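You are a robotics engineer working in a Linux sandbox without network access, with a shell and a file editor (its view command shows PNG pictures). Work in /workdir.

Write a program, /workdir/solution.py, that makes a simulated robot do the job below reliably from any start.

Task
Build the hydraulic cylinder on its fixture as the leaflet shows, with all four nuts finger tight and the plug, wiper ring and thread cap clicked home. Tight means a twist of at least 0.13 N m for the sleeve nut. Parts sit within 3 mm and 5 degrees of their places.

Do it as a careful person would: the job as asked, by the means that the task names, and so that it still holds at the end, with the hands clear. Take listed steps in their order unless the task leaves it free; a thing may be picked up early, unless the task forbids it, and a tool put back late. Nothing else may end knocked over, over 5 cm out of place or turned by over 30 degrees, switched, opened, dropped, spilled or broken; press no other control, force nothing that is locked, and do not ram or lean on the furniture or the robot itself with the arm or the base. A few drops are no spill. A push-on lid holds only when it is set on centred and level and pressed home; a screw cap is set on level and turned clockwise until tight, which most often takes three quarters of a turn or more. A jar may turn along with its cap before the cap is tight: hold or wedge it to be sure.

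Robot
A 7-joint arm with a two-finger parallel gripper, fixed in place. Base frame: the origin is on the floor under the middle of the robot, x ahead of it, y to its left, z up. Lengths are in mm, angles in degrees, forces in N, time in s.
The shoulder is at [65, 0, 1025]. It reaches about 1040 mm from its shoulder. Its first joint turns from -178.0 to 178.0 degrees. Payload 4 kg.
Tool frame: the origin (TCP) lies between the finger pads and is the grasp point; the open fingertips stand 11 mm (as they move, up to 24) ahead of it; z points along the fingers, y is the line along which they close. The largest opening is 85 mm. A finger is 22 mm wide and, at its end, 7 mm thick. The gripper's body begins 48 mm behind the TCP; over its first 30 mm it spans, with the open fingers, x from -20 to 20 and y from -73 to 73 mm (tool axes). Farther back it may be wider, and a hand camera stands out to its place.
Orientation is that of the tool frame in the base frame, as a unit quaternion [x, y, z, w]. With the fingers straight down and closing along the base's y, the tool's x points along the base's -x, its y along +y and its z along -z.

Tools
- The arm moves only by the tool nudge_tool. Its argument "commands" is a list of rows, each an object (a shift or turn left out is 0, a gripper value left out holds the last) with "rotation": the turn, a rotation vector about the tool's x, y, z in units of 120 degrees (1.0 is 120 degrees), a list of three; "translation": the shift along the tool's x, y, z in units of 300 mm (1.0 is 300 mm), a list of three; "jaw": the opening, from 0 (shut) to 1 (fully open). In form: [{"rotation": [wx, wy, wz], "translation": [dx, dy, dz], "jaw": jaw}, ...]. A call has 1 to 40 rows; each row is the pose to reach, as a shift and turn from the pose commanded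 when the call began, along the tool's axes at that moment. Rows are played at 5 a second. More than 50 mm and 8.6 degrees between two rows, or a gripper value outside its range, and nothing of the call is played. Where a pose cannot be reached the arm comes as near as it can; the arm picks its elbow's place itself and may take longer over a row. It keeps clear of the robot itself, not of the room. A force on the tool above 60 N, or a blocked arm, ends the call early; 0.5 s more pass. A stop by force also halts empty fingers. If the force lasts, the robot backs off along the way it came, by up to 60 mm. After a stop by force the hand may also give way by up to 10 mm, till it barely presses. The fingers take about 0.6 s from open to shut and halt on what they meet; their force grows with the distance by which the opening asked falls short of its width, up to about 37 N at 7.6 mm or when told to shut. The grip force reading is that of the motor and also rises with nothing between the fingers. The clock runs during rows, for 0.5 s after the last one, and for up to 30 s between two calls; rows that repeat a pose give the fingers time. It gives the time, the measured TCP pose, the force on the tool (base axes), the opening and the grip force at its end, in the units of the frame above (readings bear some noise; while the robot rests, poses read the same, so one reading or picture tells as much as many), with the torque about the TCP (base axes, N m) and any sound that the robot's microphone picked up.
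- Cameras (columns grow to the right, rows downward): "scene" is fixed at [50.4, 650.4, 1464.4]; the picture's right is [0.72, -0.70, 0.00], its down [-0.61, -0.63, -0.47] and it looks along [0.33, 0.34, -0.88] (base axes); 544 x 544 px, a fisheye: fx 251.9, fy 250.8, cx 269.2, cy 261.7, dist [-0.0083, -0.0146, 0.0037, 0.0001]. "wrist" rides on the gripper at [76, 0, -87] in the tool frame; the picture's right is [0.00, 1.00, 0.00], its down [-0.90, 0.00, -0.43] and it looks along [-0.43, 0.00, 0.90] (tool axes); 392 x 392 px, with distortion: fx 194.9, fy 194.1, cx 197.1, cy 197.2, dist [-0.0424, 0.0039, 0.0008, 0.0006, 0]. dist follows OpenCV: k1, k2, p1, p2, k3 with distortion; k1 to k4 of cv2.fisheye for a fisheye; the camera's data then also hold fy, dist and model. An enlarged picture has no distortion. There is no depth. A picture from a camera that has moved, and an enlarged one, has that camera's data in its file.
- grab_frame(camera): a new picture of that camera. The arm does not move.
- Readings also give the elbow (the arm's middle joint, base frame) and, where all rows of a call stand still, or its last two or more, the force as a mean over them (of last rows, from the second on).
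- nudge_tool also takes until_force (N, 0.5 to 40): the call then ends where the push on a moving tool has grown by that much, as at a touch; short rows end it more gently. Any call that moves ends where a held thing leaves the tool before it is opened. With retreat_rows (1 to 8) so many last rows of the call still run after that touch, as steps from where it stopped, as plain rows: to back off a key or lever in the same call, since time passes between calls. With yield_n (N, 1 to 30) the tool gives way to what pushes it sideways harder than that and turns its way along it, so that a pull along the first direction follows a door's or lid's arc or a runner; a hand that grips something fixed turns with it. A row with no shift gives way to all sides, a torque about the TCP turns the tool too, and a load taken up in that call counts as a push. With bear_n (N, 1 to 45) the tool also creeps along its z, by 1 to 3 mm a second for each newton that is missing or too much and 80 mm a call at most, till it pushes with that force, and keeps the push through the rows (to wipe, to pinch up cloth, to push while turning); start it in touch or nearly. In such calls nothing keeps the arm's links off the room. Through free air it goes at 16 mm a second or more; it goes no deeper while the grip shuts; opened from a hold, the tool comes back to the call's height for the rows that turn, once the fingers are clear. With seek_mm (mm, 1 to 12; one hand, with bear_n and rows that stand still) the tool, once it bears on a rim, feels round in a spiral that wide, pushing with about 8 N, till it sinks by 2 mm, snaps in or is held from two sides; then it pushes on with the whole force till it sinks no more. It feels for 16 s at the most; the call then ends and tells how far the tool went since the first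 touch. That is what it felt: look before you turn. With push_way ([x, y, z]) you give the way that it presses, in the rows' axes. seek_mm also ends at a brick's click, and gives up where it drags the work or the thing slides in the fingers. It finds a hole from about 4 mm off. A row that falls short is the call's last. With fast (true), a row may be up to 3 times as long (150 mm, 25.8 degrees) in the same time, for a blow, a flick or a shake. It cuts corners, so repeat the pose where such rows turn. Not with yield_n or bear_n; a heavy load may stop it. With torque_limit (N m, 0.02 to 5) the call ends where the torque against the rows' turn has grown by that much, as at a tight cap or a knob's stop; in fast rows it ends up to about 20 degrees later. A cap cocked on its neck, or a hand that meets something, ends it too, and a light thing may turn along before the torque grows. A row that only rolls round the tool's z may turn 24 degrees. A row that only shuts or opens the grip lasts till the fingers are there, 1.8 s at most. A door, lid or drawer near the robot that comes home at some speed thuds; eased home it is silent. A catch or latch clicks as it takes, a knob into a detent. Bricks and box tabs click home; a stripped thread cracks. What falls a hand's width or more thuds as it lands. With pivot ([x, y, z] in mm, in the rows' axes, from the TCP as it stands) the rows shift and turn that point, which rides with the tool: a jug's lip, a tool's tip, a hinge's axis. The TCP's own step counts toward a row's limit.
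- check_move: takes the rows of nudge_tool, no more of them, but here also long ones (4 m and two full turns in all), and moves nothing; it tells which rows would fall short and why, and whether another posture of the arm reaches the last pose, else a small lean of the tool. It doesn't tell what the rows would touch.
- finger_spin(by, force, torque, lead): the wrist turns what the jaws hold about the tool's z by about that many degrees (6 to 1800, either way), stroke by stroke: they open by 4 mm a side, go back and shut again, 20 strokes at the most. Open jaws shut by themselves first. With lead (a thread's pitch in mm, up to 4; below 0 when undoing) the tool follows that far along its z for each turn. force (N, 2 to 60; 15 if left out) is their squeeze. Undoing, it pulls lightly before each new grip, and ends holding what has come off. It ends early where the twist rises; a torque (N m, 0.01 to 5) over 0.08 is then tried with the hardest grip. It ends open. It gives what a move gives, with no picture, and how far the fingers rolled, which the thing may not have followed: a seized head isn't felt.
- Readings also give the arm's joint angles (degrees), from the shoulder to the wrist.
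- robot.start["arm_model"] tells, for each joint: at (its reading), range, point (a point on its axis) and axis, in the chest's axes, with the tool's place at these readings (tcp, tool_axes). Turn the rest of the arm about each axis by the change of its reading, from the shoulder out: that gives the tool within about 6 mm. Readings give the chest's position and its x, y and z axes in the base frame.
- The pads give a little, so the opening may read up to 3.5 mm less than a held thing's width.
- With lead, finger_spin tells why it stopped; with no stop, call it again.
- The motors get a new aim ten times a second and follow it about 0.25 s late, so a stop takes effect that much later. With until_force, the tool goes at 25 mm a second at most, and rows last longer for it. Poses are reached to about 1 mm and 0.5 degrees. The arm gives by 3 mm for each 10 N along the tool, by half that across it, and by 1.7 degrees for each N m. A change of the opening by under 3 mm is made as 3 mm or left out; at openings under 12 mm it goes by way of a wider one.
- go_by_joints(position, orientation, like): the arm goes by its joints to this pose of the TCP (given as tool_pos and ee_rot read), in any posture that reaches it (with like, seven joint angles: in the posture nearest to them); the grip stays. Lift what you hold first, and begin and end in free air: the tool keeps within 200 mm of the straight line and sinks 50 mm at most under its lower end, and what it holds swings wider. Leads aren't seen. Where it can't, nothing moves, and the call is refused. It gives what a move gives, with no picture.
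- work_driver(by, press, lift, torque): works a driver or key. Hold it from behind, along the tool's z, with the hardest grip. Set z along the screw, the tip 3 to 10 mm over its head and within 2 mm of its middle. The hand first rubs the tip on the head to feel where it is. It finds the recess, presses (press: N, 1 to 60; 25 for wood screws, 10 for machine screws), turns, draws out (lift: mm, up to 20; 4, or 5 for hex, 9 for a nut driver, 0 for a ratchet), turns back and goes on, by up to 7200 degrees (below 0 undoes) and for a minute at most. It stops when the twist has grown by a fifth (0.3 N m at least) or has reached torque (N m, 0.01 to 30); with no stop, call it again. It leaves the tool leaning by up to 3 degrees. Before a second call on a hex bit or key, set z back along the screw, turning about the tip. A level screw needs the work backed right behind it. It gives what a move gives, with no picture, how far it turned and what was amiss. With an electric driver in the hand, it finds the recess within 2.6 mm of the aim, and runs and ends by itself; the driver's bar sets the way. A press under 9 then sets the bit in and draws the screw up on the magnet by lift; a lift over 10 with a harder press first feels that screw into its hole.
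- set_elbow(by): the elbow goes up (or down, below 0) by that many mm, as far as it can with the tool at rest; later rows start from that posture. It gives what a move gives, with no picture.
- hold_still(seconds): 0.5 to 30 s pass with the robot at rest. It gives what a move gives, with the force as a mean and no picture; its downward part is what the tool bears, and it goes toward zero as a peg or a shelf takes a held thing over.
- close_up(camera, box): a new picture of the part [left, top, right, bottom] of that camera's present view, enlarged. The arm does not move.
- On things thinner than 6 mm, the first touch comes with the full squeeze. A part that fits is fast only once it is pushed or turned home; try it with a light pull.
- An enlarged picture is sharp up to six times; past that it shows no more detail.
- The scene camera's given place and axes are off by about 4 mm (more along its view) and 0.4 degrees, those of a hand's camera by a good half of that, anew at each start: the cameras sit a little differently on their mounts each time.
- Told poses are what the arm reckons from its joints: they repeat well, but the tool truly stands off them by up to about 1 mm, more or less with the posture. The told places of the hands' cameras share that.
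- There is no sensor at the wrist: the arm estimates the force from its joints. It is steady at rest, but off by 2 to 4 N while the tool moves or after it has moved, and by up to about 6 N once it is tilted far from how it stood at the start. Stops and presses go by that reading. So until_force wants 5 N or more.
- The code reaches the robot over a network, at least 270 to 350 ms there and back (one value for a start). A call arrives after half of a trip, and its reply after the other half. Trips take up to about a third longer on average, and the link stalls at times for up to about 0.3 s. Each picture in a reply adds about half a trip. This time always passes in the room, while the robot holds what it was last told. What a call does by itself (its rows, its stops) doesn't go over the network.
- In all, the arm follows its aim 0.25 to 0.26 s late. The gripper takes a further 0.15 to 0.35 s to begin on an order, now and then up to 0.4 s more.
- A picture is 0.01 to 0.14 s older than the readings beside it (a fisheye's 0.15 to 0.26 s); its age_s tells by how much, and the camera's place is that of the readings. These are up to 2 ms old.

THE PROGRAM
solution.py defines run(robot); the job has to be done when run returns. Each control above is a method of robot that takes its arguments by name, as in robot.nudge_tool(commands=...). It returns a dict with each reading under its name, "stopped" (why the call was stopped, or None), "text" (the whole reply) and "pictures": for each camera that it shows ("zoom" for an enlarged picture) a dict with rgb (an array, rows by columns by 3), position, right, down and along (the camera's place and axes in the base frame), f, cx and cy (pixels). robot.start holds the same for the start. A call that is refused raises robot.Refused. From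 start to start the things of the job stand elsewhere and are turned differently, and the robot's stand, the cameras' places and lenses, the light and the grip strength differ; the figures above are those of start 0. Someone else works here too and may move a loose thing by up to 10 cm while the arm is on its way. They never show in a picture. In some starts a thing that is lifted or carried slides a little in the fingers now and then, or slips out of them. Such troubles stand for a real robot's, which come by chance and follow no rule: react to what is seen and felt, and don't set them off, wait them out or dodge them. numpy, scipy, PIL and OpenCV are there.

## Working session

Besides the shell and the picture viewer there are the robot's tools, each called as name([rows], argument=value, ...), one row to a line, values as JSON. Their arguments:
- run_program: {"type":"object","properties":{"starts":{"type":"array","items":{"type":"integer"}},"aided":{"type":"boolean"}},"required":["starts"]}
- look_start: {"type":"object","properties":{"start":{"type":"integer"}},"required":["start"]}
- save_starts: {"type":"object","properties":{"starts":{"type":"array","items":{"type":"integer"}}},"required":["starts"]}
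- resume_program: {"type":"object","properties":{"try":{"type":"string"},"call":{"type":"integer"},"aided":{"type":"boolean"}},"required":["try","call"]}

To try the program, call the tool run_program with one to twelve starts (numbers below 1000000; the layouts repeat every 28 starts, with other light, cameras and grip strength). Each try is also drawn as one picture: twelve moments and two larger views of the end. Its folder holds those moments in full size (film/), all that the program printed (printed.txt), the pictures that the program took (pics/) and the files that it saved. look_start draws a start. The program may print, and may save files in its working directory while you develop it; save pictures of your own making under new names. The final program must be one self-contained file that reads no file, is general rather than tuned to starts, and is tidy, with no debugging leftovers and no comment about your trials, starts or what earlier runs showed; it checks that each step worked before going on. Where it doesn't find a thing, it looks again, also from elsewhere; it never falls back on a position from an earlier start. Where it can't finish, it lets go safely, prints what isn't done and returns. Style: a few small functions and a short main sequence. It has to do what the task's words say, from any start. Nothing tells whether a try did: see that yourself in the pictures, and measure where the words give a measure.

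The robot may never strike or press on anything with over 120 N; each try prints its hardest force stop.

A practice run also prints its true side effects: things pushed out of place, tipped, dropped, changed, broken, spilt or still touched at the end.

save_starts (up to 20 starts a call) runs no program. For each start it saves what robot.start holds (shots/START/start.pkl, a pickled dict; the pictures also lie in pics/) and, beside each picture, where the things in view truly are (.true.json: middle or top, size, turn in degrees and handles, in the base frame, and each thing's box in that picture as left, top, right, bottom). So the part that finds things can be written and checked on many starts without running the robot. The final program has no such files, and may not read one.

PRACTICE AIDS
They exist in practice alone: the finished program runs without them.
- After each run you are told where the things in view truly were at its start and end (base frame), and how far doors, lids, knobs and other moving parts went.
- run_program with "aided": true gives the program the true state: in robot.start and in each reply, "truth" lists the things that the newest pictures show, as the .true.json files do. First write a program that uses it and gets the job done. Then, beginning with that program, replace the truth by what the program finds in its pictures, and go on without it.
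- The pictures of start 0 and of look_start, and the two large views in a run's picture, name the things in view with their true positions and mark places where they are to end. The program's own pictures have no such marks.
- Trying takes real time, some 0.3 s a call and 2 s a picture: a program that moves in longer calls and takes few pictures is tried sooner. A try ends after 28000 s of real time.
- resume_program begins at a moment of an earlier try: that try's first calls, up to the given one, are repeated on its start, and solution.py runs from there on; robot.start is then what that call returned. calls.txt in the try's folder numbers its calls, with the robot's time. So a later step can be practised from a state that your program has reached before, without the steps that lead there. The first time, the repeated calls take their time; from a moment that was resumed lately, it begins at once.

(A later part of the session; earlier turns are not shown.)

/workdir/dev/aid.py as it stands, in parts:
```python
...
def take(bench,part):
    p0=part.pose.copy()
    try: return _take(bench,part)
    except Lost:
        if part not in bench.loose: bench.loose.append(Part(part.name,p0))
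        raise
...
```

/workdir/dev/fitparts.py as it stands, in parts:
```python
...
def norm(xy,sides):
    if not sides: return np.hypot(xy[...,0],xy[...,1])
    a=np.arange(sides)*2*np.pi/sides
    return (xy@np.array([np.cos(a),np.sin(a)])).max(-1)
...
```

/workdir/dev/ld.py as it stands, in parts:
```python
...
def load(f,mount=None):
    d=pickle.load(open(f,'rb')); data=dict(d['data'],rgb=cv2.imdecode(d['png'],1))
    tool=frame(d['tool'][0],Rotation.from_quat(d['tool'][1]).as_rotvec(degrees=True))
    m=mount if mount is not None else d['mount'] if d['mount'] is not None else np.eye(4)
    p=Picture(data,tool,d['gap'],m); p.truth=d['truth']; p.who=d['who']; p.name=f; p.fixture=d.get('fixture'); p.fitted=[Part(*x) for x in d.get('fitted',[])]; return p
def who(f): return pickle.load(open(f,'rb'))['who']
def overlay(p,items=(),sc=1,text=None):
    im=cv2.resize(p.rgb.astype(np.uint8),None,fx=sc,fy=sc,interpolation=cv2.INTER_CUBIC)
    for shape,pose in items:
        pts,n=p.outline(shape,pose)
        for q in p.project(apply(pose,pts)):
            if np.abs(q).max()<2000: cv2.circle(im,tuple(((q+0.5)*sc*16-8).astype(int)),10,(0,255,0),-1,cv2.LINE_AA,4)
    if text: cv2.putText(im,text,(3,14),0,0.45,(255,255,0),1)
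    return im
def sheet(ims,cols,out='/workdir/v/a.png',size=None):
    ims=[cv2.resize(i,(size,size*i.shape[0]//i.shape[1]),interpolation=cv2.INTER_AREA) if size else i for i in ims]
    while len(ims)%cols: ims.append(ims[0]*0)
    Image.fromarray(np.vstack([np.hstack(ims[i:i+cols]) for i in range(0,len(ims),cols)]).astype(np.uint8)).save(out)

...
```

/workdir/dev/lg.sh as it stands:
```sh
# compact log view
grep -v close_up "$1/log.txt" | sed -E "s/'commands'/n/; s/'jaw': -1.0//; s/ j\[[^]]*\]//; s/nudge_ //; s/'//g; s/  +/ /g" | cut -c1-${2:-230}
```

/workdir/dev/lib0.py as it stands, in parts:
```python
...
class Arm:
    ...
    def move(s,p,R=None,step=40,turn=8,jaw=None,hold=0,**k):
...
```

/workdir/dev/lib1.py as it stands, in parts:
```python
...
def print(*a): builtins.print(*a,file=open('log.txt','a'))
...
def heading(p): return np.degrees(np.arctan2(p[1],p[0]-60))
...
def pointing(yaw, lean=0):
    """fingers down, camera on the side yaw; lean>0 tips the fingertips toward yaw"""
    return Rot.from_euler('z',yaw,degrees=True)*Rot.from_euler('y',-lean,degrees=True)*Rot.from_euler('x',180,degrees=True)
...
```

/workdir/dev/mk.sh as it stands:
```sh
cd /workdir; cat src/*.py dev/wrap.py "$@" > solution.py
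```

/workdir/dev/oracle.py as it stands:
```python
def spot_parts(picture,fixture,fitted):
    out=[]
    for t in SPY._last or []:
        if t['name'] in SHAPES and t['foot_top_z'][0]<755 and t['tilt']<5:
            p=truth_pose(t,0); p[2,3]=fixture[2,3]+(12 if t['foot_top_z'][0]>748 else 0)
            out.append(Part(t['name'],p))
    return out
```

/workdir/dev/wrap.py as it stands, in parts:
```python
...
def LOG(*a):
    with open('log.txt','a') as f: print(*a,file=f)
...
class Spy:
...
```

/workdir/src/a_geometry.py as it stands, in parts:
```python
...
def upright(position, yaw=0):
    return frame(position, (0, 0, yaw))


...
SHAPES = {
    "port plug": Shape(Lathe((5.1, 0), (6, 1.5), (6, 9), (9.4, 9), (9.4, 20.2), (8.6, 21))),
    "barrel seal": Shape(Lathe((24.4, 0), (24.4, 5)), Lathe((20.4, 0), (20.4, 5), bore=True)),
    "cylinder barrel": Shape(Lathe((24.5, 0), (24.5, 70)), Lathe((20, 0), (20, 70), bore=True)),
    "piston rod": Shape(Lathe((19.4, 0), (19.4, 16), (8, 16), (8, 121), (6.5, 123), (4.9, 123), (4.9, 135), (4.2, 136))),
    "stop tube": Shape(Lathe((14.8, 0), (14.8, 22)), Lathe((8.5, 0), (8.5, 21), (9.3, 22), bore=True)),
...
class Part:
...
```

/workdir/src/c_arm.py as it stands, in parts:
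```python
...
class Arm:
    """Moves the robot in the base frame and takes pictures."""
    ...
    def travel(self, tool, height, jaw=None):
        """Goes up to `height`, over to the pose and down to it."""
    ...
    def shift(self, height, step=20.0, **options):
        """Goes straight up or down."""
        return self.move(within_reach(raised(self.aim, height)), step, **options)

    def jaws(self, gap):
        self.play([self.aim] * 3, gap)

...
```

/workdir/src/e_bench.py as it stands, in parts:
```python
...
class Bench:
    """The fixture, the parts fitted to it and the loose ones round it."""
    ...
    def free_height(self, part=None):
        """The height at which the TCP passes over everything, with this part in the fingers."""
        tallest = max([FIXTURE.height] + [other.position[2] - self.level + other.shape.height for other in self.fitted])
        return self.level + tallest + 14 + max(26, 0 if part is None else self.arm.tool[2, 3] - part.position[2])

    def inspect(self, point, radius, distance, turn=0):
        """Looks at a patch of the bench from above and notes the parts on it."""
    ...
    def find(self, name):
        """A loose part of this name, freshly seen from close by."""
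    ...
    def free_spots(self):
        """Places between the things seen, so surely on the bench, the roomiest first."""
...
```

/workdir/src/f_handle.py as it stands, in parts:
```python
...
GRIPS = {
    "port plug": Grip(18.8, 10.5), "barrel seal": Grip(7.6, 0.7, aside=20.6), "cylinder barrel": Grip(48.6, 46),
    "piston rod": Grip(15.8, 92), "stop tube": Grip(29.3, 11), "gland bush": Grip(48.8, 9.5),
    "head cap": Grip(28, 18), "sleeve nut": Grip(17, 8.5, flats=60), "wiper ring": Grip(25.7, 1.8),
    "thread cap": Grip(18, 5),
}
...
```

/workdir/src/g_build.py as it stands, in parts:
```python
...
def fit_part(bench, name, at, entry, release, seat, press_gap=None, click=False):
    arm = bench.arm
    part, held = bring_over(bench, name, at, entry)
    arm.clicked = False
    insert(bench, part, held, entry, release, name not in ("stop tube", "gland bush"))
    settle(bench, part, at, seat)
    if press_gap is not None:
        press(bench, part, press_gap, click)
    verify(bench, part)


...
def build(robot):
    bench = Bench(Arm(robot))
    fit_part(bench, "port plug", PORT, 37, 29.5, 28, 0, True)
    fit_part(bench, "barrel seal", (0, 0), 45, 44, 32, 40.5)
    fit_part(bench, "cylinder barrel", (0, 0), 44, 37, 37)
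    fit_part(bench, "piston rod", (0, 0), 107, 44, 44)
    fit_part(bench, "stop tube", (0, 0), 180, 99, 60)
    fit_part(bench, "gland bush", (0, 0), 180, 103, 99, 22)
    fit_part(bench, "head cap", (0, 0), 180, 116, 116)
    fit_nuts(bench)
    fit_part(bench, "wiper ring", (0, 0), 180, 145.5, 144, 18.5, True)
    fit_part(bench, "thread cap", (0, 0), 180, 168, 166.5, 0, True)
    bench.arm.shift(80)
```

```bash
cd /workdir && for r in 023_start29 023_start30; do echo == $r; sh dev/lg.sh runs/$r 250 | grep -B5 -A3 LOST | sed -E 's/ T\[[^]]*\]//'; done
```

```text
== 023_start29
 sight stop tube [0.0, 0.1, -0.0] 0.55
119 221.5 take<take<fetch<bring_over<g {n: 8, until_force: 12, d: [0.1, -0.0, 54.9], } p[411.2, 261.3, 774.5] yaw34.1 z[0.2 0.1] F[0.8, -1.9, -1.4] g42.5/0.2 
120 223.3 jaws<take<take<fetch<bring_over {n: 3, d: [0.0, 0.0, 0.0], jaw: 0.0} p[410.8, 261.2, 774.3] yaw34.0 z[-0.2 -0.1] F[-0.2, -1.4, 0.5] g30.0/38.3 [mean force: [0.01, -1.43, 0.12]]
122 225.8 take<take<fetch<bring_over<g {n: 6, d: [-0.0, -0.0, -60.0], } p[410.8, 261.6, 834.8] yaw34.0 z[-0.2 -0.1] F[0.8, -0.9, -2.7] g30.0/38.1 
123 228.1 travel<bring_over<g<fit_part<build {n: 10, d: [168.0, -100.1, -136.0], } p[470.4, 372.8, 969.9] yaw41.1 z[-0.4 -0.5] F[2.3, 0.4, -0.6] g0.0/30.0 stopped in row 8: the held thing left the tool; the commanded pose is now 
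 LOST stopped in row 8: the held thing left the tool; the commanded pose is now the measured one
124 229.1 move<g<fit_part<build {n: 1, d: [0.0, 0.0, 0.0], } p[470.3, 372.7, 969.8] yaw41.1 z[-0.4 -0.5] F[0.9, -0.1, -0.2] g0.0/30.2 [mean force: [0.92, -0.09, -0.19]]
125 230.3 move<shift<g<fit_part<build {n: 2, d: [-0.3, 0.1, -30.0], } p[470.3, 372.6, 1000.6] yaw41.1 z[-0.3 -0.4] F[-0.3, -1.0, -0.5] g0.0/30.6 
126 233.7 travel<inspect<_insp<survey<find {n: 13, d: [-128.3, -448.8, -119.9], jaw: 85.0} p[78.7, 627.3, 1119.9] yaw88.2 z[ 0.4 10.1] F[0.0, -3.4, -0.4] g85.2/0.1 
--
 plan sleeve nut [67. 0. 0.] 11.9
275 647.6 travel<take<take<fetch<bring_over {n: 6, d: [26.0, 0.0, 149.6], jaw: 30.0} p[199.3, 623.4, 826.2] yaw66.9 z[-0.1 -0.1] F[0.4, -1.5, -0.6] g30.5/0.1 
 sight sleeve nut [-0.1, -0.7, -0.0] 0.91
277 651.5 take<take<fetch<bring_over<g {n: 8, until_force: 12, d: [-0.5, -0.2, 54.7], } p[198.7, 622.9, 771.3] yaw67.4 z[-0.1 -0.1] F[0.3, -1.7, -0.4] g30.5/0.0 
278 653.4 jaws<take<take<fetch<bring_over {n: 3, d: [0.0, -0.0, 0.0], jaw: 0.0} p[198.7, 623.0, 771.8] yaw67.4 z[-0.1 -0.1] F[0.1, -1.7, -0.3] g0.0/27.5 [mean force: [0.13, -1.71, -0.27]]
 LOST the fingers did not close on the sleeve nut
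279 654.4 move<g<start_nut<fit_nuts<build {n: 1, d: [0.0, -0.0, 0.0], } p[198.7, 623.1, 771.8] yaw67.4 z[0. 0.] F[0.1, -1.7, -0.2] g0.0/27.7 [mean force: [0.1, -1.71, -0.27]]
280 655.6 move<shift<g<start_nut<fit_nuts {n: 2, d: [-0.0, -0.0, -30.0], } p[198.9, 624.0, 801.8] yaw67.4 z[0. 0.] F[0.7, -0.7, -1.3] g0.0/27.2 
281 658.9 travel<inspect<_insp<find<fetch {n: 8, d: [-50.7, 8.8, -168.6], jaw: 85.0} p[186.6, 573.4, 970.0] yaw77.5 z[2.3 9.9] F[0.1, -0.8, -0.9] g85.2/0.1 
--
300 752.1 travel<take<take<fetch<bring_over {n: 7, d: [25.6, 0.0, 149.8], jaw: 30.0} p[582.3, 187.1, 827.6] yaw1.9 z[ 0. -0.1] F[-0.1, -2.4, 0.0] g30.7/0.1 
 sight sleeve nut [1.0, -0.2, 0.0] 0.89
302 756.1 take<take<fetch<bring_over<g {n: 8, until_force: 12, d: [-1.1, 0.4, 55.0], } p[580.9, 186.1, 771.9] yaw1.4 z[ 0. -0.1] F[0.2, -0.7, -0.3] g30.7/0.0 
303 758.0 jaws<take<take<fetch<bring_over {n: 3, d: [-0.0, 0.0, 0.0], jaw: 0.0} p[581.1, 186.1, 772.4] yaw1.4 z[ 0. -0.1] F[0.4, -0.5, -0.3] g16.8/38.1 [mean force: [0.29, -0.55, -0.35]]
305 760.4 take<take<fetch<bring_over<g {n: 6, d: [-0.0, 0.1, -60.0], } p[581.2, 186.5, 833.2] yaw1.4 z[ 0.1 -0.1] F[0.6, -1.0, 0.8] g0.0/30.5 stopped in row 6: the held thing left the tool; the commanded pose is now the measured 
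 LOST the sleeve nut slipped out
306 761.5 move<g<start_nut<fit_nuts<build {n: 1, d: [0.0, -0.0, 0.0], } p[581.4, 186.6, 833.2] yaw1.4 z[ 0. -0.1] F[0.9, -1.1, 0.2] g0.0/30.5 [mean force: [0.82, -1.04, 0.17]]
307 762.7 move<shift<g<start_nut<fit_nuts {n: 2, d: [0.0, 0.1, -30.0], } p[581.0, 186.6, 862.9] yaw1.4 z[ 0. -0.1] F[1.4, -2.1, -1.0] g0.0/30.6 
308 765.1 travel<inspect<_insp<find<fetch {n: 8, d: [-47.8, 15.9, -107.5], jaw: 85.0} p[533.2, 169.8, 970.6] yaw19.8 z[9.6 3.4] F[2.7, -0.9, -1.7] g85.2/0.0 
== 023_start30
 sight stop tube [-0.6, 0.4, 0.0] 0.64
130 236.8 take<take<fetch<bring_over<g {n: 8, until_force: 12, d: [-0.7, -0.1, 54.9], } p[377.6, 580.9, 773.9] yaw62.0 z[-0.1 -0.1] F[0.5, -1.7, 1.2] g42.5/0.1 
131 238.6 jaws<take<take<fetch<bring_over {n: 3, d: [0.0, -0.0, 0.0], jaw: 0.0} p[377.6, 581.1, 774.3] yaw62.0 z[-0.1 -0.1] F[0.4, -1.7, 0.8] g30.1/44.5 [mean force: [0.46, -1.75, 0.89]]
133 241.1 take<take<fetch<bring_over<g {n: 6, d: [-0.0, -0.0, -60.0], } p[377.8, 581.6, 834.9] yaw61.8 z[-0.1 -0.1] F[0.4, -1.8, -3.5] g30.1/45.3 
134 242.7 travel<bring_over<g<fit_part<build {n: 8, d: [-123.4, -2.1, -135.7], } p[377.4, 581.6, 966.6] yaw61.8 z[-0.1 0.1] F[1.3, -1.0, 0.1] g0.0/36.1 stopped in row 4: the held thing left the tool; the commanded pose is now the 
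 LOST stopped in row 4: the held thing left the tool; the commanded pose is now the measured one
135 243.7 move<g<fit_part<build {n: 1, d: [0.0, 0.0, 0.0], } p[377.4, 581.5, 966.4] yaw62.0 z[-0.1 -0.1] F[0.5, 0.4, -1.1] g0.0/36.1 [mean force: [0.42, 0.29, -1.03]]
136 245.1 move<shift<g<fit_part<build {n: 2, d: [-4.1, -0.1, -30.0], } p[375.9, 577.7, 996.1] yaw62.0 z[-0.1 -0.1] F[1.2, 1.4, 0.1] g0.0/36.1 
137 248.5 travel<inspect<_insp<survey<find {n: 12, d: [-165.6, -426.4, -118.0], jaw: 85.0} p[-79.1, 631.9, 1115.2] yaw102.6 z[-3.1 14.6] F[0.5, -0.8, 0.3] g84.8/0.0 
```

```bash
cd /workdir && cat > dev/t2.py <<'EOF'
exec(open('/workdir/dev/ld.py').read())
ims=[]
for r,ns in (('023_start29',None),('023_start30',None)):
    fs=[f for f in sorted(glob.glob(f'runs/{r}/p0*.pk')) if who(f).startswith('look<inspect')]
    sel=[f for f in fs if any(t['tilt']>50 and t['name'] in SHAPES for t in load(f).truth)]
    print(r,len(fs),len(sel),load(fs[0]).rgb.shape)
    for f in sel[:3]: ims.append(overlay(load(f),text=f[-7:-3]))
    print([t for t in load(sel[0]).truth if t['tilt']>50])
sheet(ims,3,size=520)
EOF
python dev/t2.py
```

```text
023_start29 93 63 (392, 392, 3)
[{'name': 'sleeve nut', 'centre': [589.0, 210.0, 749.0], 'size': [17.0, 20.0, 20.0], 'yaw': -172.0, 'tilt': 90, 'foot_top_z': [740.0, 757.0]}]
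023_start30 82 70 (392, 392, 3)
[{'name': 'stop tube', 'centre': [387.0, 603.0, 755.0], 'size': [30.0, 30.0, 22.0], 'yaw': 155.0, 'tilt': 90, 'foot_top_z': [736.0, 774.0]}]
```

View /workdir/v/a.png

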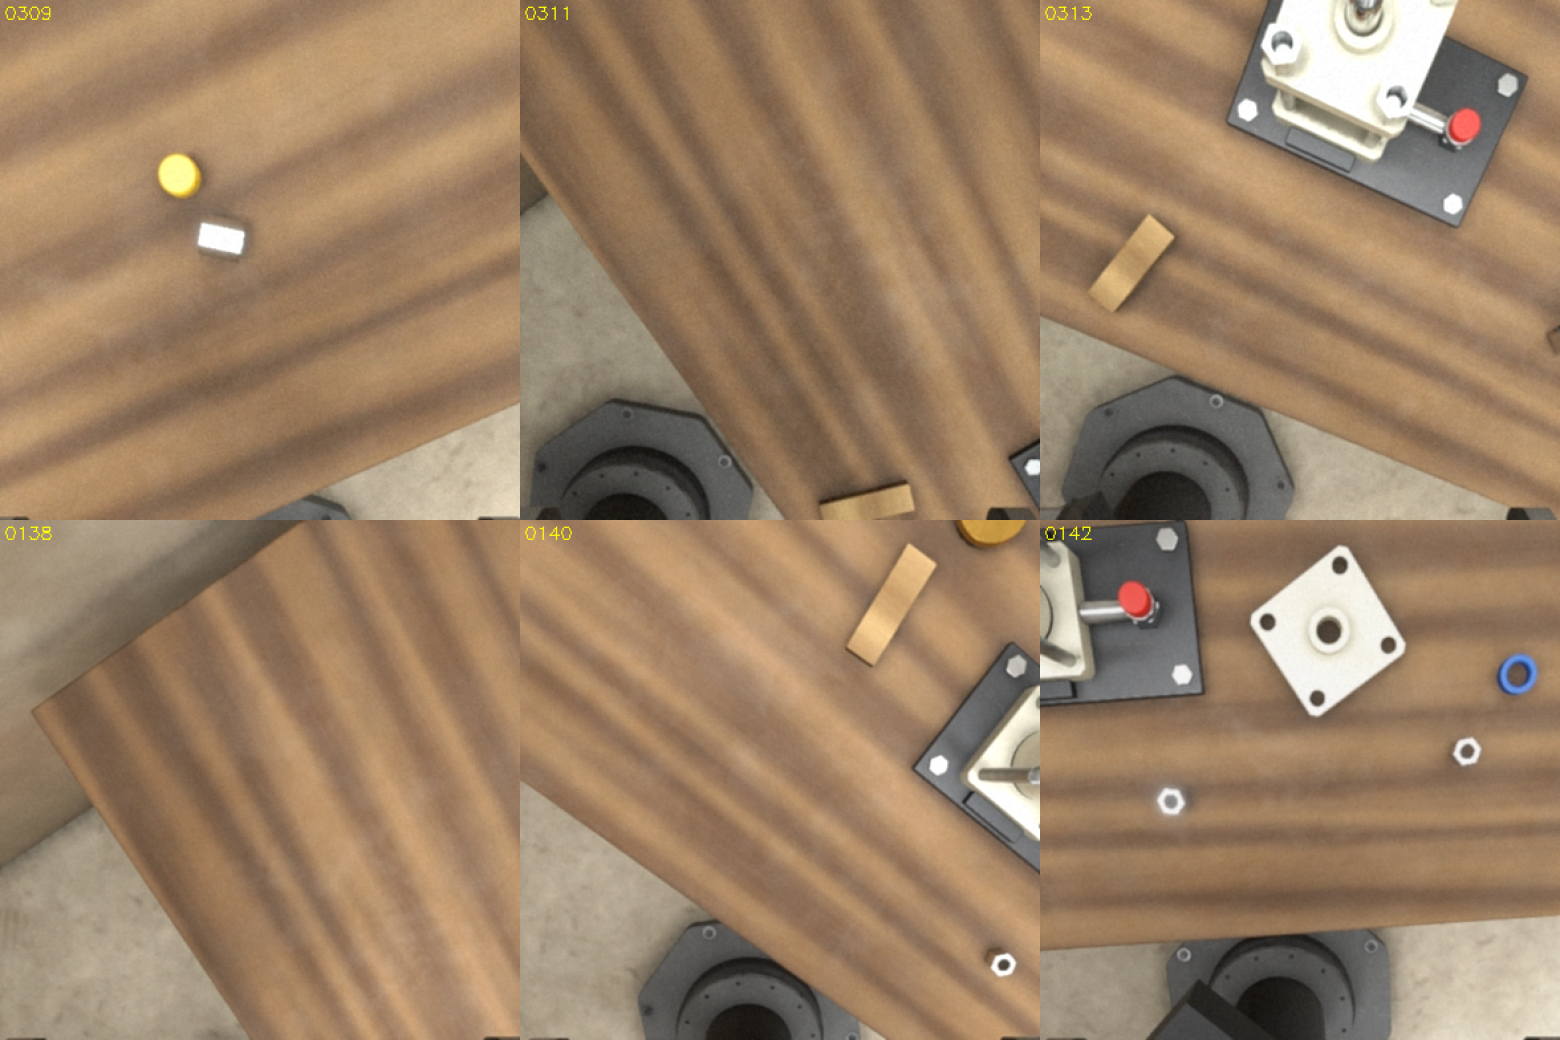

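```bash
cd /workdir && grep -A12 "LOST stopped in row 8" runs/023_start29/log.txt | grep -c .; sh dev/lg.sh runs/023_start29 200 | grep -A2 "plan stop tube" | cut -c1-160; cat > dev/e17.py <<'EOF'
def run(robot):
    global SPY
    SPY=Spy(robot)
    try:
        bench=Bench(Arm(SPY)); arm=bench.arm
        rng=np.random.default_rng(int(abs(arm.lens['f']*1e4))%100000)
        names=list(SHAPES)
        for name in rng.permutation(names)[:4]:
            try:
                part=bench.find(name); held=take(bench,part)
                spot=bench.free_spots()[0]
                lean=rng.choice([0,25,45,45])
                yaw=heading(spot)+rng.uniform(-40,40)
                h=rng.uniform(25,60) if lean else rng.uniform(100,170)
                tool=pointing(spot+(0,0,h+GRIPS[name].tips+25),yaw,lean)
                arm.travel(tool,bench.free_height(part))
                arm.jaws(85); arm.shift(40)
                bench.inspect(spot,125,330)
                ts=[t for t in SPY._last if t['name']==name]; t=min(ts,key=lambda t:norm(t['centre']-spot))
                LOG('    DROP',name,lean,round(h),(t['centre']-spot).round().tolist(),t['tilt'])
                p=np.array(t['centre'])
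                if t['tilt']>5:
                    bench.inspect(p,125,330,35); bench.inspect(p,60,260,-30)
                    bench.loose.append(Part(name if name in('piston rod','cylinder barrel') else 'gland bush',upright((p[0],p[1],bench.level))))
                    bench.loose[-1].score=-1
            except Failed as e:
                LOG('    LOST',name,e); arm.move(arm.aim); arm.jaws(60); arm.shift(30)
    except Failed as e: LOG('FAILED',e); print('FAILED',e)
EOF
sh dev/mk.sh dev/aid.py dev/oracle.py dev/e17.py
```

```text
13
 plan stop tube [394. 0. 0.] 12.0
117 217.6 travel<take<take<fetch<bring_over {n: 6, d: [26.3, 0.1, 148.1], jaw: 42.3} p[411.0, 261.1, 829.0] yaw34.1 z[0.1 0. ] F[0.7, -1.6, -0.5] T[0.24, 0.13, 
 sight stop tube [0.0, 0.1, -0.0] 0.55
--
 plan stop tube [379. 0. 0.] 11.8
144 264.0 travel<take<take<fetch<bring_over {n: 7, d: [26.2, -0.1, 148.1], jaw: 42.3} p[442.7, 329.0, 830.0] yaw19.0 z[-0.1 -0.1] F[0.4, -3.5, 0.1] T[0.45, 0.19
 sight stop tube [-0.3, -0.1, 0.0] 0.61
```

run_program(starts=[32,33,34,35,37,40,41,43,44,45,46,48], aided=true)

```text
start 32: the program ran to its end; ended at 182 s after 88 calls; force stops 0; side effects: none; picture: runs/024_start32/film.png
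truly, at the start (base frame, mm): barrel seal middle [244.0, 552.0, 754.0], turned -31.0 degrees; cylinder barrel middle [444.0, 602.0, 775.0], turned -40.0 degrees; piston rod middle [259.0, 706.0, 808.0], turned 133.0 degrees; stop tube middle [325.0, 396.0, 751.0], turned -29.0 degrees; gland bush middle [72.0, 611.0, 749.0], turned -14.0 degrees; head cap middle [776.0, 337.0, 754.0], turned -114.0 degrees; sleeve nut middle [588.0, 371.0, 750.0], turned 16.0 degrees; sleeve nut middle [557.0, 291.0, 750.0], turned 174.0 degrees; sleeve nut middle [613.0, 55.0, 750.0], turned -59.0 degrees; sleeve nut middle [377.0, 319.0, 750.0], turned 50.0 degrees; wiper ring middle [747.0, 193.0, 745.0], turned 98.0 degrees; thread cap middle [584.0, 425.0, 749.0], turned 115.0 degrees; seal rest middle [244.0, 552.0, 746.0], turned -31.0 degrees
truly, at the end (base frame, mm): barrel seal middle [244.0, 552.0, 754.0], turned -31.0 degrees; cylinder barrel middle [678.0, 32.0, 765.0], turned -106.0 degrees; piston rod middle [466.0, 81.0, 751.0], turned 141.0 degrees; stop tube middle [325.0, 396.0, 751.0], turned -29.0 degrees; gland bush middle [91.0, 647.0, 749.0], turned -13.0 degrees; head cap middle [776.0, 337.0, 754.0], turned -114.0 degrees; sleeve nut middle [588.0, 371.0, 750.0], turned 16.0 degrees; sleeve nut middle [557.0, 291.0, 750.0], turned 174.0 degrees; sleeve nut middle [613.0, 55.0, 750.0], turned -59.0 degrees; sleeve nut middle [377.0, 319.0, 750.0], turned 50.0 degrees; wiper ring middle [753.0, 199.0, 745.0], turned 107.0 degrees; port plug middle [506.0, 204.0, 751.0], turned 88.0 degrees

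start 33: the program ran to its end; ended at 178 s after 89 calls; force stops 0; side effects: none; picture: runs/024_start33/film.png
truly, at the start (base frame, mm): barrel seal middle [197.0, 505.0, 754.0], turned -33.0 degrees; cylinder barrel middle [391.0, 777.0, 775.0], turned -26.0 degrees; piston rod middle [388.0, 585.0, 808.0], turned -75.0 degrees; stop tube middle [293.0, 652.0, 751.0], turned 30.0 degrees; gland bush middle [333.0, 383.0, 749.0], turned -163.0 degrees; head cap middle [741.0, 213.0, 754.0], turned -155.0 degrees; sleeve nut middle [433.0, 204.0, 750.0], turned -17.0 degrees; sleeve nut middle [294.0, 452.0, 750.0], turned -24.0 degrees; sleeve nut middle [585.0, 439.0, 750.0], turned 23.0 degrees; sleeve nut middle [505.0, 105.0, 750.0], turned 34.0 degrees; wiper ring middle [524.0, 156.0, 745.0], turned 53.0 degrees; port plug middle [372.0, 257.0, 750.0], turned -144.0 degrees; thread cap middle [511.0, 308.0, 749.0], turned 150.0 degrees
truly, at the end (base frame, mm): barrel seal middle [197.0, 505.0, 754.0], turned -33.0 degrees; cylinder barrel middle [236.0, 361.0, 765.0], turned -68.0 degrees; piston rod middle [382.0, 283.0, 808.0], turned -65.0 degrees; stop tube middle [293.0, 652.0, 751.0], turned 30.0 degrees; gland bush middle [329.0, 583.0, 749.0], turned -168.0 degrees; head cap middle [741.0, 213.0, 754.0], turned -155.0 degrees; sleeve nut middle [433.0, 204.0, 750.0], turned -17.0 degrees; sleeve nut middle [294.0, 452.0, 750.0], turned -24.0 degrees; seal rest middle [197.0, 505.0, 746.0], turned -33.0 degrees

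start 34: the program ran to its end; ended at 166 s after 83 calls; force stops 0; side effects: none; picture: runs/024_start34/film.png
truly, at the start (base frame, mm): barrel seal middle [214.0, 470.0, 754.0], turned -39.0 degrees; cylinder barrel middle [253.0, 386.0, 775.0], turned -65.0 degrees; piston rod middle [71.0, 594.0, 808.0], turned -39.0 degrees; stop tube middle [164.0, 397.0, 751.0], turned 47.0 degrees; gland bush middle [170.0, 629.0, 749.0], turned 9.0 degrees; head cap middle [291.0, 572.0, 754.0], turned -35.0 degrees; sleeve nut middle [272.0, 306.0, 750.0], turned -47.0 degrees; sleeve nut middle [537.0, 174.0, 750.0], turned 54.0 degrees; sleeve nut middle [459.0, 218.0, 750.0], turned -149.0 degrees; sleeve nut middle [650.0, 391.0, 750.0], turned 104.0 degrees; wiper ring middle [362.0, 206.0, 745.0], turned -86.0 degrees; port plug middle [513.0, 471.0, 750.0], turned -24.0 degrees; thread cap middle [492.0, 242.0, 749.0], turned -169.0 degrees; seal rest middle [214.0, 470.0, 746.0], turned -39.0 degrees
truly, at the end (base frame, mm): barrel seal middle [214.0, 470.0, 754.0], turned -39.0 degrees; cylinder barrel middle [535.0, 478.0, 775.0], turned -78.0 degrees; piston rod middle [72.0, 595.0, 808.0], turned -39.0 degrees; stop tube middle [164.0, 397.0, 751.0], turned 47.0 degrees; gland bush middle [176.0, 614.0, 749.0], turned 27.0 degrees; head cap middle [291.0, 572.0, 754.0], turned -35.0 degrees; sleeve nut middle [272.0, 306.0, 750.0], turned -47.0 degrees; sleeve nut middle [537.0, 174.0, 750.0], turned 54.0 degrees; sleeve nut middle [459.0, 218.0, 750.0], turned -149.0 degrees; sleeve nut middle [650.0, 391.0, 750.0], turned 104.0 degrees; wiper ring middle [362.0, 206.0, 745.0], turned -86.0 degrees; port plug middle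 [555.0, 287.0, 751.0], turned -80.0 degrees; cylinder leaflet middle [683.0, 557.0, 873.0], turned -49.0 degrees; seal rest middle [214.0, 470.0, 746.0], turned -39.0 degrees

start 35: the program ran to its end; ended at 172 s after 89 calls; force stops 0; side effects: none; picture: runs/024_start35/film.png
truly, at the start (base frame, mm): barrel seal middle [215.0, 485.0, 754.0], turned -17.0 degrees; cylinder barrel middle [212.0, 625.0, 775.0], turned 40.0 degrees; piston rod middle [354.0, 617.0, 808.0], turned -139.0 degrees; stop tube middle [327.0, 417.0, 751.0], turned 174.0 degrees; gland bush middle [240.0, 742.0, 749.0], turned -114.0 degrees; head cap middle [654.0, 94.0, 754.0], turned 34.0 degrees; sleeve nut middle [528.0, 306.0, 750.0], turned 80.0 degrees; sleeve nut middle [432.0, 238.0, 750.0], turned 142.0 degrees; sleeve nut middle [743.0, 406.0, 750.0], turned 145.0 degrees; wiper ring middle [429.0, 315.0, 745.0], turned 27.0 degrees; port plug middle [727.0, 161.0, 750.0], turned 107.0 degrees; seal rest middle [215.0, 485.0, 746.0], turned -17.0 degrees
truly, at the end (base frame, mm): barrel seal middle [215.0, 485.0, 754.0], turned -17.0 degrees; cylinder barrel middle [361.0, 533.0, 775.0], turned -7.0 degrees; piston rod middle [240.0, 576.0, 754.0], turned -87.0 degrees; stop tube middle [327.0, 417.0, 751.0], turned 174.0 degrees; gland bush middle [348.0, 594.0, 749.0], turned -127.0 degrees; head cap middle [654.0, 94.0, 754.0], turned 34.0 degrees; sleeve nut middle [528.0, 306.0, 750.0], turned 80.0 degrees; sleeve nut middle [432.0, 238.0, 750.0], turned 142.0 degrees; sleeve nut middle [482.0, 605.0, 750.0], turned 140.0 degrees; wiper ring middle [429.0, 315.0, 745.0], turned 27.0 degrees; thread cap middle [542.0, 183.0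, 749.0], turned 129.0 degrees; seal rest middle [215.0, 485.0, 746.0], turned -17.0 degrees

start 37: the program ran to its end; ended at 179 s after 89 calls; force stops 0; side effects: none; picture: runs/024_start37/film.png
truly, at the start (base frame, mm): barrel seal middle [186.0, 560.0, 754.0], turned -67.0 degrees; cylinder barrel middle [61.0, 562.0, 775.0], turned -77.0 degrees; piston rod middle [317.0, 329.0, 808.0], turned 114.0 degrees; stop tube middle [408.0, 542.0, 751.0], turned 80.0 degrees; gland bush middle [297.0, 684.0, 749.0], turned -1.0 degrees; head cap middle [531.0, 143.0, 754.0], turned -39.0 degrees; sleeve nut middle [275.0, 374.0, 750.0], turned 116.0 degrees; sleeve nut middle [361.0, 194.0, 750.0], turned -104.0 degrees; sleeve nut middle [223.0, 357.0, 750.0], turned -89.0 degrees; sleeve nut middle [429.0, 259.0, 750.0], turned -102.0 degrees; wiper ring middle [580.0, 419.0, 745.0], turned -94.0 degrees; port plug middle [580.0, 273.0, 750.0], turned -51.0 degrees; thread cap middle [507.0, 346.0, 749.0], turned 0.0 degrees
truly, at the end (base frame, mm): barrel seal middle [186.0, 560.0, 754.0], turned -67.0 degrees; cylinder barrel middle [336.0, 617.0, 775.0], turned -129.0 degrees; piston rod middle [459.0, 245.0, 754.0], turned 104.0 degrees; stop tube middle [408.0, 542.0, 751.0], turned 80.0 degrees; gland bush middle [582.0, 293.0, 749.0], turned -50.0 degrees; head cap middle [531.0, 143.0, 754.0], turned -39.0 degrees; sleeve nut middle [275.0, 374.0, 750.0], turned 116.0 degrees; sleeve nut middle [361.0, 194.0, 750.0], turned -104.0 degrees; sleeve nut middle [223.0, 357.0, 750.0], turned -89.0 degrees; wiper ring middle [580.0, 419.0, 745.0], turned -94.0 degrees; port plug middle [163.0, 405.0, 751.0], turned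 -30.0 degrees; thread cap middle [507.0, 346.0, 749.0], turned 0.0 degrees; seal rest middle [186.0, 560.0, 746.0], turned -67.0 degrees; cylinder leaflet middle [568.0, 706.0, 873.0], turned -38.0 degrees

start 40: the program ran to its end; ended at 165 s after 81 calls; force stops 0; side effects: none; picture: runs/024_start40/film.png
truly, at the start (base frame, mm): barrel seal middle [265.0, 548.0, 754.0], turned -35.0 degrees; cylinder barrel middle [70.0, 603.0, 775.0], turned 163.0 degrees; piston rod middle [198.0, 588.0, 808.0], turned -73.0 degrees; stop tube middle [363.0, 596.0, 751.0], turned 140.0 degrees; gland bush middle [309.0, 671.0, 749.0], turned 15.0 degrees; head cap middle [419.0, 225.0, 754.0], turned -141.0 degrees; sleeve nut middle [479.0, 303.0, 750.0], turned 80.0 degrees; sleeve nut middle [446.0, 132.0, 750.0], turned 94.0 degrees; sleeve nut middle [457.0, 468.0, 750.0], turned -179.0 degrees; wiper ring middle [554.0, 362.0, 745.0], turned 84.0 degrees; port plug middle [629.0, 304.0, 750.0], turned 89.0 degrees; thread cap middle [558.0, 284.0, 749.0], turned -110.0 degrees
truly, at the end (base frame, mm): barrel seal middle [265.0, 548.0, 754.0], turned -35.0 degrees; cylinder barrel middle [147.0, 495.0, 765.0], turned 157.0 degrees; piston rod middle [595.0, 194.0, 808.0], turned -129.0 degrees; stop tube middle [363.0, 596.0, 751.0], turned 140.0 degrees; gland bush middle [172.0, 611.0, 749.0], turned 57.0 degrees; head cap middle [419.0, 225.0, 754.0], turned -141.0 degrees; sleeve nut middle [224.0, 459.0, 750.0], turned -78.0 degrees; seal rest middle [265.0, 548.0, 746.0], turned -35.0 degrees

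start 41: the program ran to its end; ended at 185 s after 93 calls; force stops 0; side effects: none; picture: runs/024_start41/film.png
truly, at the start (base frame, mm): barrel seal middle [199.0, 487.0, 754.0], turned -43.0 degrees; cylinder barrel middle [363.0, 779.0, 775.0], turned -81.0 degrees; piston rod middle [288.0, 401.0, 808.0], turned -140.0 degrees; stop tube middle [233.0, 628.0, 751.0], turned 179.0 degrees; gland bush middle [454.0, 591.0, 749.0], turned 40.0 degrees; head cap middle [515.0, 247.0, 754.0], turned 72.0 degrees; sleeve nut middle [560.0, 348.0, 750.0], turned -58.0 degrees; sleeve nut middle [401.0, 205.0, 750.0], turned 83.0 degrees; sleeve nut middle [609.0, 118.0, 750.0], turned 34.0 degrees; sleeve nut middle [608.0, 357.0, 750.0], turned 138.0 degrees; wiper ring middle [592.0, 182.0, 745.0], turned 21.0 degrees; port plug middle [658.0, 300.0, 750.0], turned -50.0 degrees; thread cap middle [652.0, 167.0, 749.0], turned -91.0 degrees
truly, at the end (base frame, mm): barrel seal middle [199.0, 487.0, 754.0], turned -43.0 degrees; cylinder barrel middle [681.0, 228.0, 765.0], turned -125.0 degrees; piston rod middle [384.0, 344.0, 754.0], turned -106.0 degrees; stop tube middle [233.0, 628.0, 751.0], turned 179.0 degrees; gland bush middle [304.0, 412.0, 749.0], turned 48.0 degrees; head cap middle [515.0, 247.0, 754.0], turned 72.0 degrees; sleeve nut middle [560.0, 348.0, 750.0], turned -58.0 degrees; sleeve nut middle [401.0, 205.0, 750.0], turned 83.0 degrees; sleeve nut middle [609.0, 118.0, 750.0], turned 34.0 degrees; sleeve nut middle [608.0, 357.0, 750.0], turned 138.0 degrees; wiper ring middle [592.0, 182.0, 745.0], turned 21.0 degrees; thread cap middle [652.0, 167.0, 749.0], turned -91.0 degrees; cylinder leaflet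 middle [719.0, 590.0, 873.0], turned -39.0 degrees

start 43: the program ran to its end; ended at 165 s after 83 calls; force stops 0; side effects: none; picture: runs/024_start43/film.png
truly, at the start (base frame, mm): barrel seal middle [180.0, 618.0, 754.0], turned -62.0 degrees; cylinder barrel middle [480.0, 598.0, 775.0], turned 121.0 degrees; piston rod middle [131.0, 675.0, 808.0], turned 171.0 degrees; stop tube middle [394.0, 722.0, 751.0], turned 157.0 degrees; gland bush middle [269.0, 511.0, 749.0], turned 69.0 degrees; head cap middle [603.0, 389.0, 754.0], turned -69.0 degrees; sleeve nut middle [370.0, 305.0, 750.0], turned 78.0 degrees; sleeve nut middle [535.0, 518.0, 750.0], turned 11.0 degrees; sleeve nut middle [277.0, 589.0, 750.0], turned 2.0 degrees; sleeve nut middle [464.0, 355.0, 750.0], turned -177.0 degrees; wiper ring middle [558.0, 312.0, 745.0], turned 45.0 degrees; port plug middle [568.0, 243.0, 750.0], turned 55.0 degrees; thread cap middle [603.0, 587.0, 749.0], turned -36.0 degrees
truly, at the end (base frame, mm): barrel seal middle [180.0, 618.0, 754.0], turned -62.0 degrees; cylinder barrel middle [563.0, 317.0, 774.0], turned 104.0 degrees; piston rod middle [346.0, 418.0, 808.0], turned 138.0 degrees; stop tube middle [394.0, 722.0, 751.0], turned 157.0 degrees; gland bush middle [247.0, 516.0, 749.0], turned 102.0 degrees; head cap middle [603.0, 390.0, 754.0], turned -69.0 degrees; sleeve nut middle [370.0, 305.0, 750.0], turned 78.0 degrees; sleeve nut middle [535.0, 518.0, 750.0], turned 11.0 degrees; sleeve nut middle [464.0, 355.0, 750.0], turned -177.0 degrees; port plug middle [557.0, 259.0, 750.0], turned 38.0 degrees; thread cap middle [603.0, 587.0, 749.0], turned -36.0 degrees

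start 44: the program ran to its end; ended at 167 s after 83 calls; force stops 0; side effects: none; picture: runs/024_start44/film.png
truly, at the start (base frame, mm): barrel seal middle [234.0, 539.0, 754.0], turned -81.0 degrees; cylinder barrel middle [229.0, 722.0, 775.0], turned -10.0 degrees; piston rod middle [177.0, 617.0, 808.0], turned 124.0 degrees; stop tube middle [99.0, 568.0, 751.0], turned -168.0 degrees; gland bush middle [154.0, 441.0, 749.0], turned -25.0 degrees; head cap middle [443.0, 628.0, 754.0], turned 135.0 degrees; sleeve nut middle [559.0, 259.0, 750.0], turned 115.0 degrees; sleeve nut middle [422.0, 268.0, 750.0], turned -29.0 degrees; sleeve nut middle [240.0, 438.0, 750.0], turned -18.0 degrees; sleeve nut middle [640.0, 327.0, 750.0], turned -159.0 degrees; wiper ring middle [337.0, 320.0, 745.0], turned -136.0 degrees; port plug middle [559.0, 494.0, 750.0], turned -165.0 degrees; thread cap middle [528.0, 291.0, 749.0], turned 149.0 degrees; seal rest middle [234.0, 539.0, 746.0], turned -81.0 degrees
truly, at the end (base frame, mm): barrel seal middle [234.0, 539.0, 754.0], turned -81.0 degrees; cylinder barrel middle [298.0, 397.0, 775.0], turned -17.0 degrees; piston rod middle [176.0, 630.0, 808.0], turned 160.0 degrees; stop tube middle [99.0, 568.0, 751.0], turned -168.0 degrees; gland bush middle [153.0, 441.0, 749.0], turned -24.0 degrees; head cap middle [443.0, 628.0, 754.0], turned 135.0 degrees; sleeve nut middle [559.0, 259.0, 750.0], turned 115.0 degrees; sleeve nut middle [422.0, 268.0, 750.0], turned -29.0 degrees; sleeve nut middle [240.0, 438.0, 750.0], turned -18.0 degrees; sleeve nut middle [640.0, 327.0, 750.0], turned -159.0 degrees; wiper ring middle [337.0, 320.0, 745.0], turned -136.0 degrees; port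 plug middle [529.0, 353.0, 751.0], turned 61.0 degrees; thread cap middle [528.0, 291.0, 749.0], turned 149.0 degrees; seal rest middle [234.0, 539.0, 746.0], turned -81.0 degrees

start 45: the program ran to its end; ended at 177 s after 85 calls; force stops 0; side effects: none; picture: runs/024_start45/film.png
truly, at the start (base frame, mm): barrel seal middle [159.0, 496.0, 754.0], turned -39.0 degrees; cylinder barrel middle [-3.0, 594.0, 775.0], turned 19.0 degrees; piston rod middle [350.0, 566.0, 808.0], turned 97.0 degrees; stop tube middle [54.0, 692.0, 751.0], turned -75.0 degrees; gland bush middle [223.0, 688.0, 749.0], turned 15.0 degrees; head cap middle [583.0, 385.0, 754.0], turned -59.0 degrees; sleeve nut middle [549.0, 202.0, 750.0], turned -86.0 degrees; sleeve nut middle [285.0, 266.0, 750.0], turned -173.0 degrees; sleeve nut middle [420.0, 206.0, 750.0], turned 136.0 degrees; sleeve nut middle [575.0, 151.0, 750.0], turned -15.0 degrees; wiper ring middle [681.0, 335.0, 745.0], turned 173.0 degrees; port plug middle [471.0, 241.0, 750.0], turned -93.0 degrees; thread cap middle [299.0, 324.0, 749.0], turned 62.0 degrees
truly, at the end (base frame, mm): barrel seal middle [159.0, 496.0, 754.0], turned -39.0 degrees; cylinder barrel middle [45.0, 610.0, 775.0], turned -10.0 degrees; piston rod middle [268.0, 580.0, 808.0], turned 136.0 degrees; stop tube middle [54.0, 692.0, 751.0], turned -75.0 degrees; gland bush middle [150.0, 660.0, 749.0], turned 28.0 degrees; head cap middle [583.0, 385.0, 754.0], turned -59.0 degrees; sleeve nut middle [549.0, 202.0, 750.0], turned -86.0 degrees; sleeve nut middle [285.0, 266.0, 750.0], turned -173.0 degrees; sleeve nut middle [420.0, 206.0, 750.0], turned 136.0 degrees; sleeve nut middle [575.0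, 151.0, 750.0], turned -15.0 degrees; wiper ring middle [681.0, 335.0, 745.0], turned 173.0 degrees; port plug middle [450.0, 269.0, 751.0], turned -22.0 degrees; thread cap middle [299.0, 324.0, 749.0], turned 62.0 degrees; seal rest middle [159.0, 496.0, 746.0], turned -39.0 degrees

start 46: the program ran to its end; ended at 182 s after 93 calls; force stops 0; side effects: none; picture: runs/024_start46/film.png
truly, at the start (base frame, mm): barrel seal middle [274.0, 294.0, 754.0], turned -56.0 degrees; cylinder barrel middle [286.0, 606.0, 775.0], turned 49.0 degrees; piston rod middle [414.0, 504.0, 808.0], turned 97.0 degrees; stop tube middle [504.0, 435.0, 751.0], turned 14.0 degrees; gland bush middle [140.0, 562.0, 749.0], turned -75.0 degrees; head cap middle [622.0, 218.0, 754.0], turned 74.0 degrees; sleeve nut middle [402.0, 250.0, 750.0], turned 62.0 degrees; sleeve nut middle [534.0, 253.0, 750.0], turned -87.0 degrees; sleeve nut middle [596.0, 390.0, 750.0], turned -5.0 degrees; wiper ring middle [708.0, 88.0, 745.0], turned -140.0 degrees; port plug middle [517.0, 161.0, 750.0], turned -180.0 degrees; thread cap middle [502.0, 120.0, 749.0], turned -140.0 degrees
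truly, at the end (base frame, mm): barrel seal middle [274.0, 294.0, 754.0], turned -56.0 degrees; cylinder barrel middle [321.0, 583.0, 765.0], turned 120.0 degrees; piston rod middle [218.0, 415.0, 754.0], turned 134.0 degrees; stop tube middle [504.0, 435.0, 751.0], turned 14.0 degrees; gland bush middle [165.0, 582.0, 749.0], turned -64.0 degrees; sleeve nut middle [402.0, 250.0, 750.0], turned 62.0 degrees; port plug middle [-46.0, 603.0, 751.0], turned -100.0 degrees; seal rest middle [274.0, 294.0, 746.0], turned -56.0 degrees; cylinder leaflet middle [586.0, 691.0, 873.0], turned -42.0 degrees

start 48: the program ran to its end; ended at 167 s after 83 calls; force stops 0; side effects: none; picture: runs/024_start48/film.png
truly, at the start (base frame, mm): barrel seal middle [241.0, 522.0, 754.0], turned -23.0 degrees; cylinder barrel middle [498.0, 514.0, 775.0], turned -154.0 degrees; piston rod middle [156.0, 608.0, 808.0], turned -120.0 degrees; stop tube middle [325.0, 375.0, 751.0], turned 176.0 degrees; gland bush middle [386.0, 636.0, 749.0], turned -12.0 degrees; head cap middle [584.0, 376.0, 754.0], turned 144.0 degrees; sleeve nut middle [672.0, 211.0, 750.0], turned 139.0 degrees; sleeve nut middle [487.0, 280.0, 750.0], turned 55.0 degrees; sleeve nut middle [440.0, 551.0, 750.0], turned 22.0 degrees; sleeve nut middle [520.0, 300.0, 750.0], turned -159.0 degrees; wiper ring middle [601.0, 56.0, 745.0], turned -46.0 degrees; port plug middle [552.0, 215.0, 750.0], turned 3.0 degrees; thread cap middle [569.0, 280.0, 749.0], turned -125.0 degrees; seal rest middle [241.0, 522.0, 746.0], turned -23.0 degrees; cylinder leaflet middle [716.0, 573.0, 873.0], turned -33.0 degrees
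truly, at the end (base frame, mm): barrel seal middle [241.0, 522.0, 754.0], turned -23.0 degrees; cylinder barrel middle [549.0, 484.0, 775.0], turned -154.0 degrees; piston rod middle [709.0, 115.0, 754.0], turned -101.0 degrees; stop tube middle [325.0, 375.0, 751.0], turned 176.0 degrees; gland bush middle [617.0, 144.0, 749.0], turned -65.0 degrees; head cap middle [584.0, 376.0, 754.0], turned 144.0 degrees; sleeve nut middle [672.0, 211.0, 750.0], turned 139.0 degrees; sleeve nut middle [487.0, 280.0, 750.0], turned 55.0 degrees; sleeve nut middle [440.0, 551.0, 750.0], turned 22.0 degrees; sleeve nut middle [520.0, 300.0, 750.0], turned -159.0 degrees; wiper ring middle [601.0, 56.0, 745.0], turned -46.0 degrees; port plug middle [502.0, 165.0, 751.0], turned -163.0 degrees; thread cap middle [569.0, 280.0, 749.0], turned -125.0 degrees; cylinder leaflet middle [716.0, 573.0, 873.0], turned -33.0 degrees; seal rest middle [241.0, 522.0, 746.0], turned -23.0 degrees
```

```bash
cd /workdir; for r in runs/024_start*; do echo "$(basename $r): $(grep -E "DROP|LOST|FAILED" $r/log.txt | sed 's/    DROP//; s/; the commanded.*//' | tr '\n' '|' | sed 's/\.0//g')"; done; du -sh runs/024* | tail -1; df -h /workdir | tail -1
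```

```text
024_start32:     LOST port plug stopped in row 15: the held thing left the tool| piston rod 0 127 [-71, -74, 11] 99| gland bush 25 34 [6, 38, 9] 0| cylinder barrel 25 33 [56, -151, 25] 90|
024_start33:  port plug 25 31 [-30, -10, 11] 180| piston rod 0 127 [0, 0, 68] 0| gland bush 25 34 [17, 31, 9] 0| cylinder barrel 25 33 [-75, 7, 25] 90|
024_start34:  port plug 25 31 [-33, -5, 12] 180|    LOST piston rod the piston rod slipped out| gland bush 0 127 [0, -0, 10] 0| cylinder barrel 25 34 [33, 17, 36] 0|
024_start35:  port plug 25 31 [-13, -5, 10] 90| piston rod 0 127 [-91, 3, 14] 96| gland bush 25 34 [17, 21, 9] 0| cylinder barrel 25 33 [44, 30, 35] 0|
024_start37:  port plug 25 31 [-21, -33, 11] 180| piston rod 0 127 [-93, -25, 14] 96| gland bush 25 34 [30, 23, 9] 0| cylinder barrel 25 33 [40, 37, 35] 0|
024_start40:     LOST port plug the fingers did not close on the port plug| piston rod 25 31 [44, 12, 69] 0| gland bush 0 127 [1, -12, 10] 0| cylinder barrel 25 34 [-9, -0, 26] 90|
024_start41:  port plug 25 31 [-19, -27, 12] 180| piston rod 0 127 [87, -24, 15] 96| gland bush 25 34 [21, 30, 10] 0| cylinder barrel 25 33 [45, -27, 26] 90|
024_start43:     LOST port plug the port plug slipped out| piston rod 25 31 [28, 30, 68] 0| gland bush 0 127 [-0, 1, 9] 0| cylinder barrel 25 34 [74, 41, 34] 90|
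024_start44:  port plug 25 31 [-43, -22, 12] 180| piston rod 0 127 [0, 2, 69] 0|    LOST gland bush the gland bush slipped out| cylinder barrel 25 34 [-5, 9, 36] 0|
024_start45:  port plug 25 31 [-31, -13, 12] 180| piston rod 0 127 [-1, 1, 69] 0| gland bush 25 34 [8, 38, 10] 0| cylinder barrel 25 33 [17, 45, 36] 0|
024_start46:  port plug 25 31 [-27, -35, 11] 180| piston rod 0 127 [-65, -66, 14] 96| gland bush 25 34 [9, 31, 9] 0| cylinder barrel 25 33 [-4, 3, 25] 90|
024_start48:  port plug 25 31 [-22, -5, 11] 180| piston rod 0 127 [91, -24, 14] 96| gland bush 25 34 [8, 2, 9] 0|    LOST cylinder barrel the cylinder barrel has been moved|
16M	runs/024_start48
/dev/vda        252G  1.9G   80G   3% /
```

```bash
cd /workdir && cat > dev/t3.py <<'EOF'
exec(open('/workdir/dev/ld.py').read())
ims=[]
for r in sorted(glob.glob('runs/024_start*')):
    fs=[f for f in sorted(glob.glob(f'{r}/p0*.pk')) if who(f).startswith('look<inspect')]
    ps=[load(f) for f in fs]
    print(r,len(fs),ps[0].f,ps[-1].f,end='; ')
    ims.append(overlay(ps[4],text=r[-2:]))
sheet(ims,4,size=392)
EOF
python dev/t3.py
```

```text
runs/024_start32 17 458.2 796.7; runs/024_start33 18 452.6 780.8; runs/024_start34 15 457.7 475.9; runs/024_start35 18 458.2 475.9; runs/024_start37 18 458.4 476.5; runs/024_start40 15 452.2 780.8; runs/024_start41 20 457.9 796.7; runs/024_start43 15 457.9 780.8; runs/024_start44 15 464.1 482.9; runs/024_start45 16 457.7 476.3; runs/024_start46 20 458.2 797.4; runs/024_start48 17 457.7 469.8; 
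```

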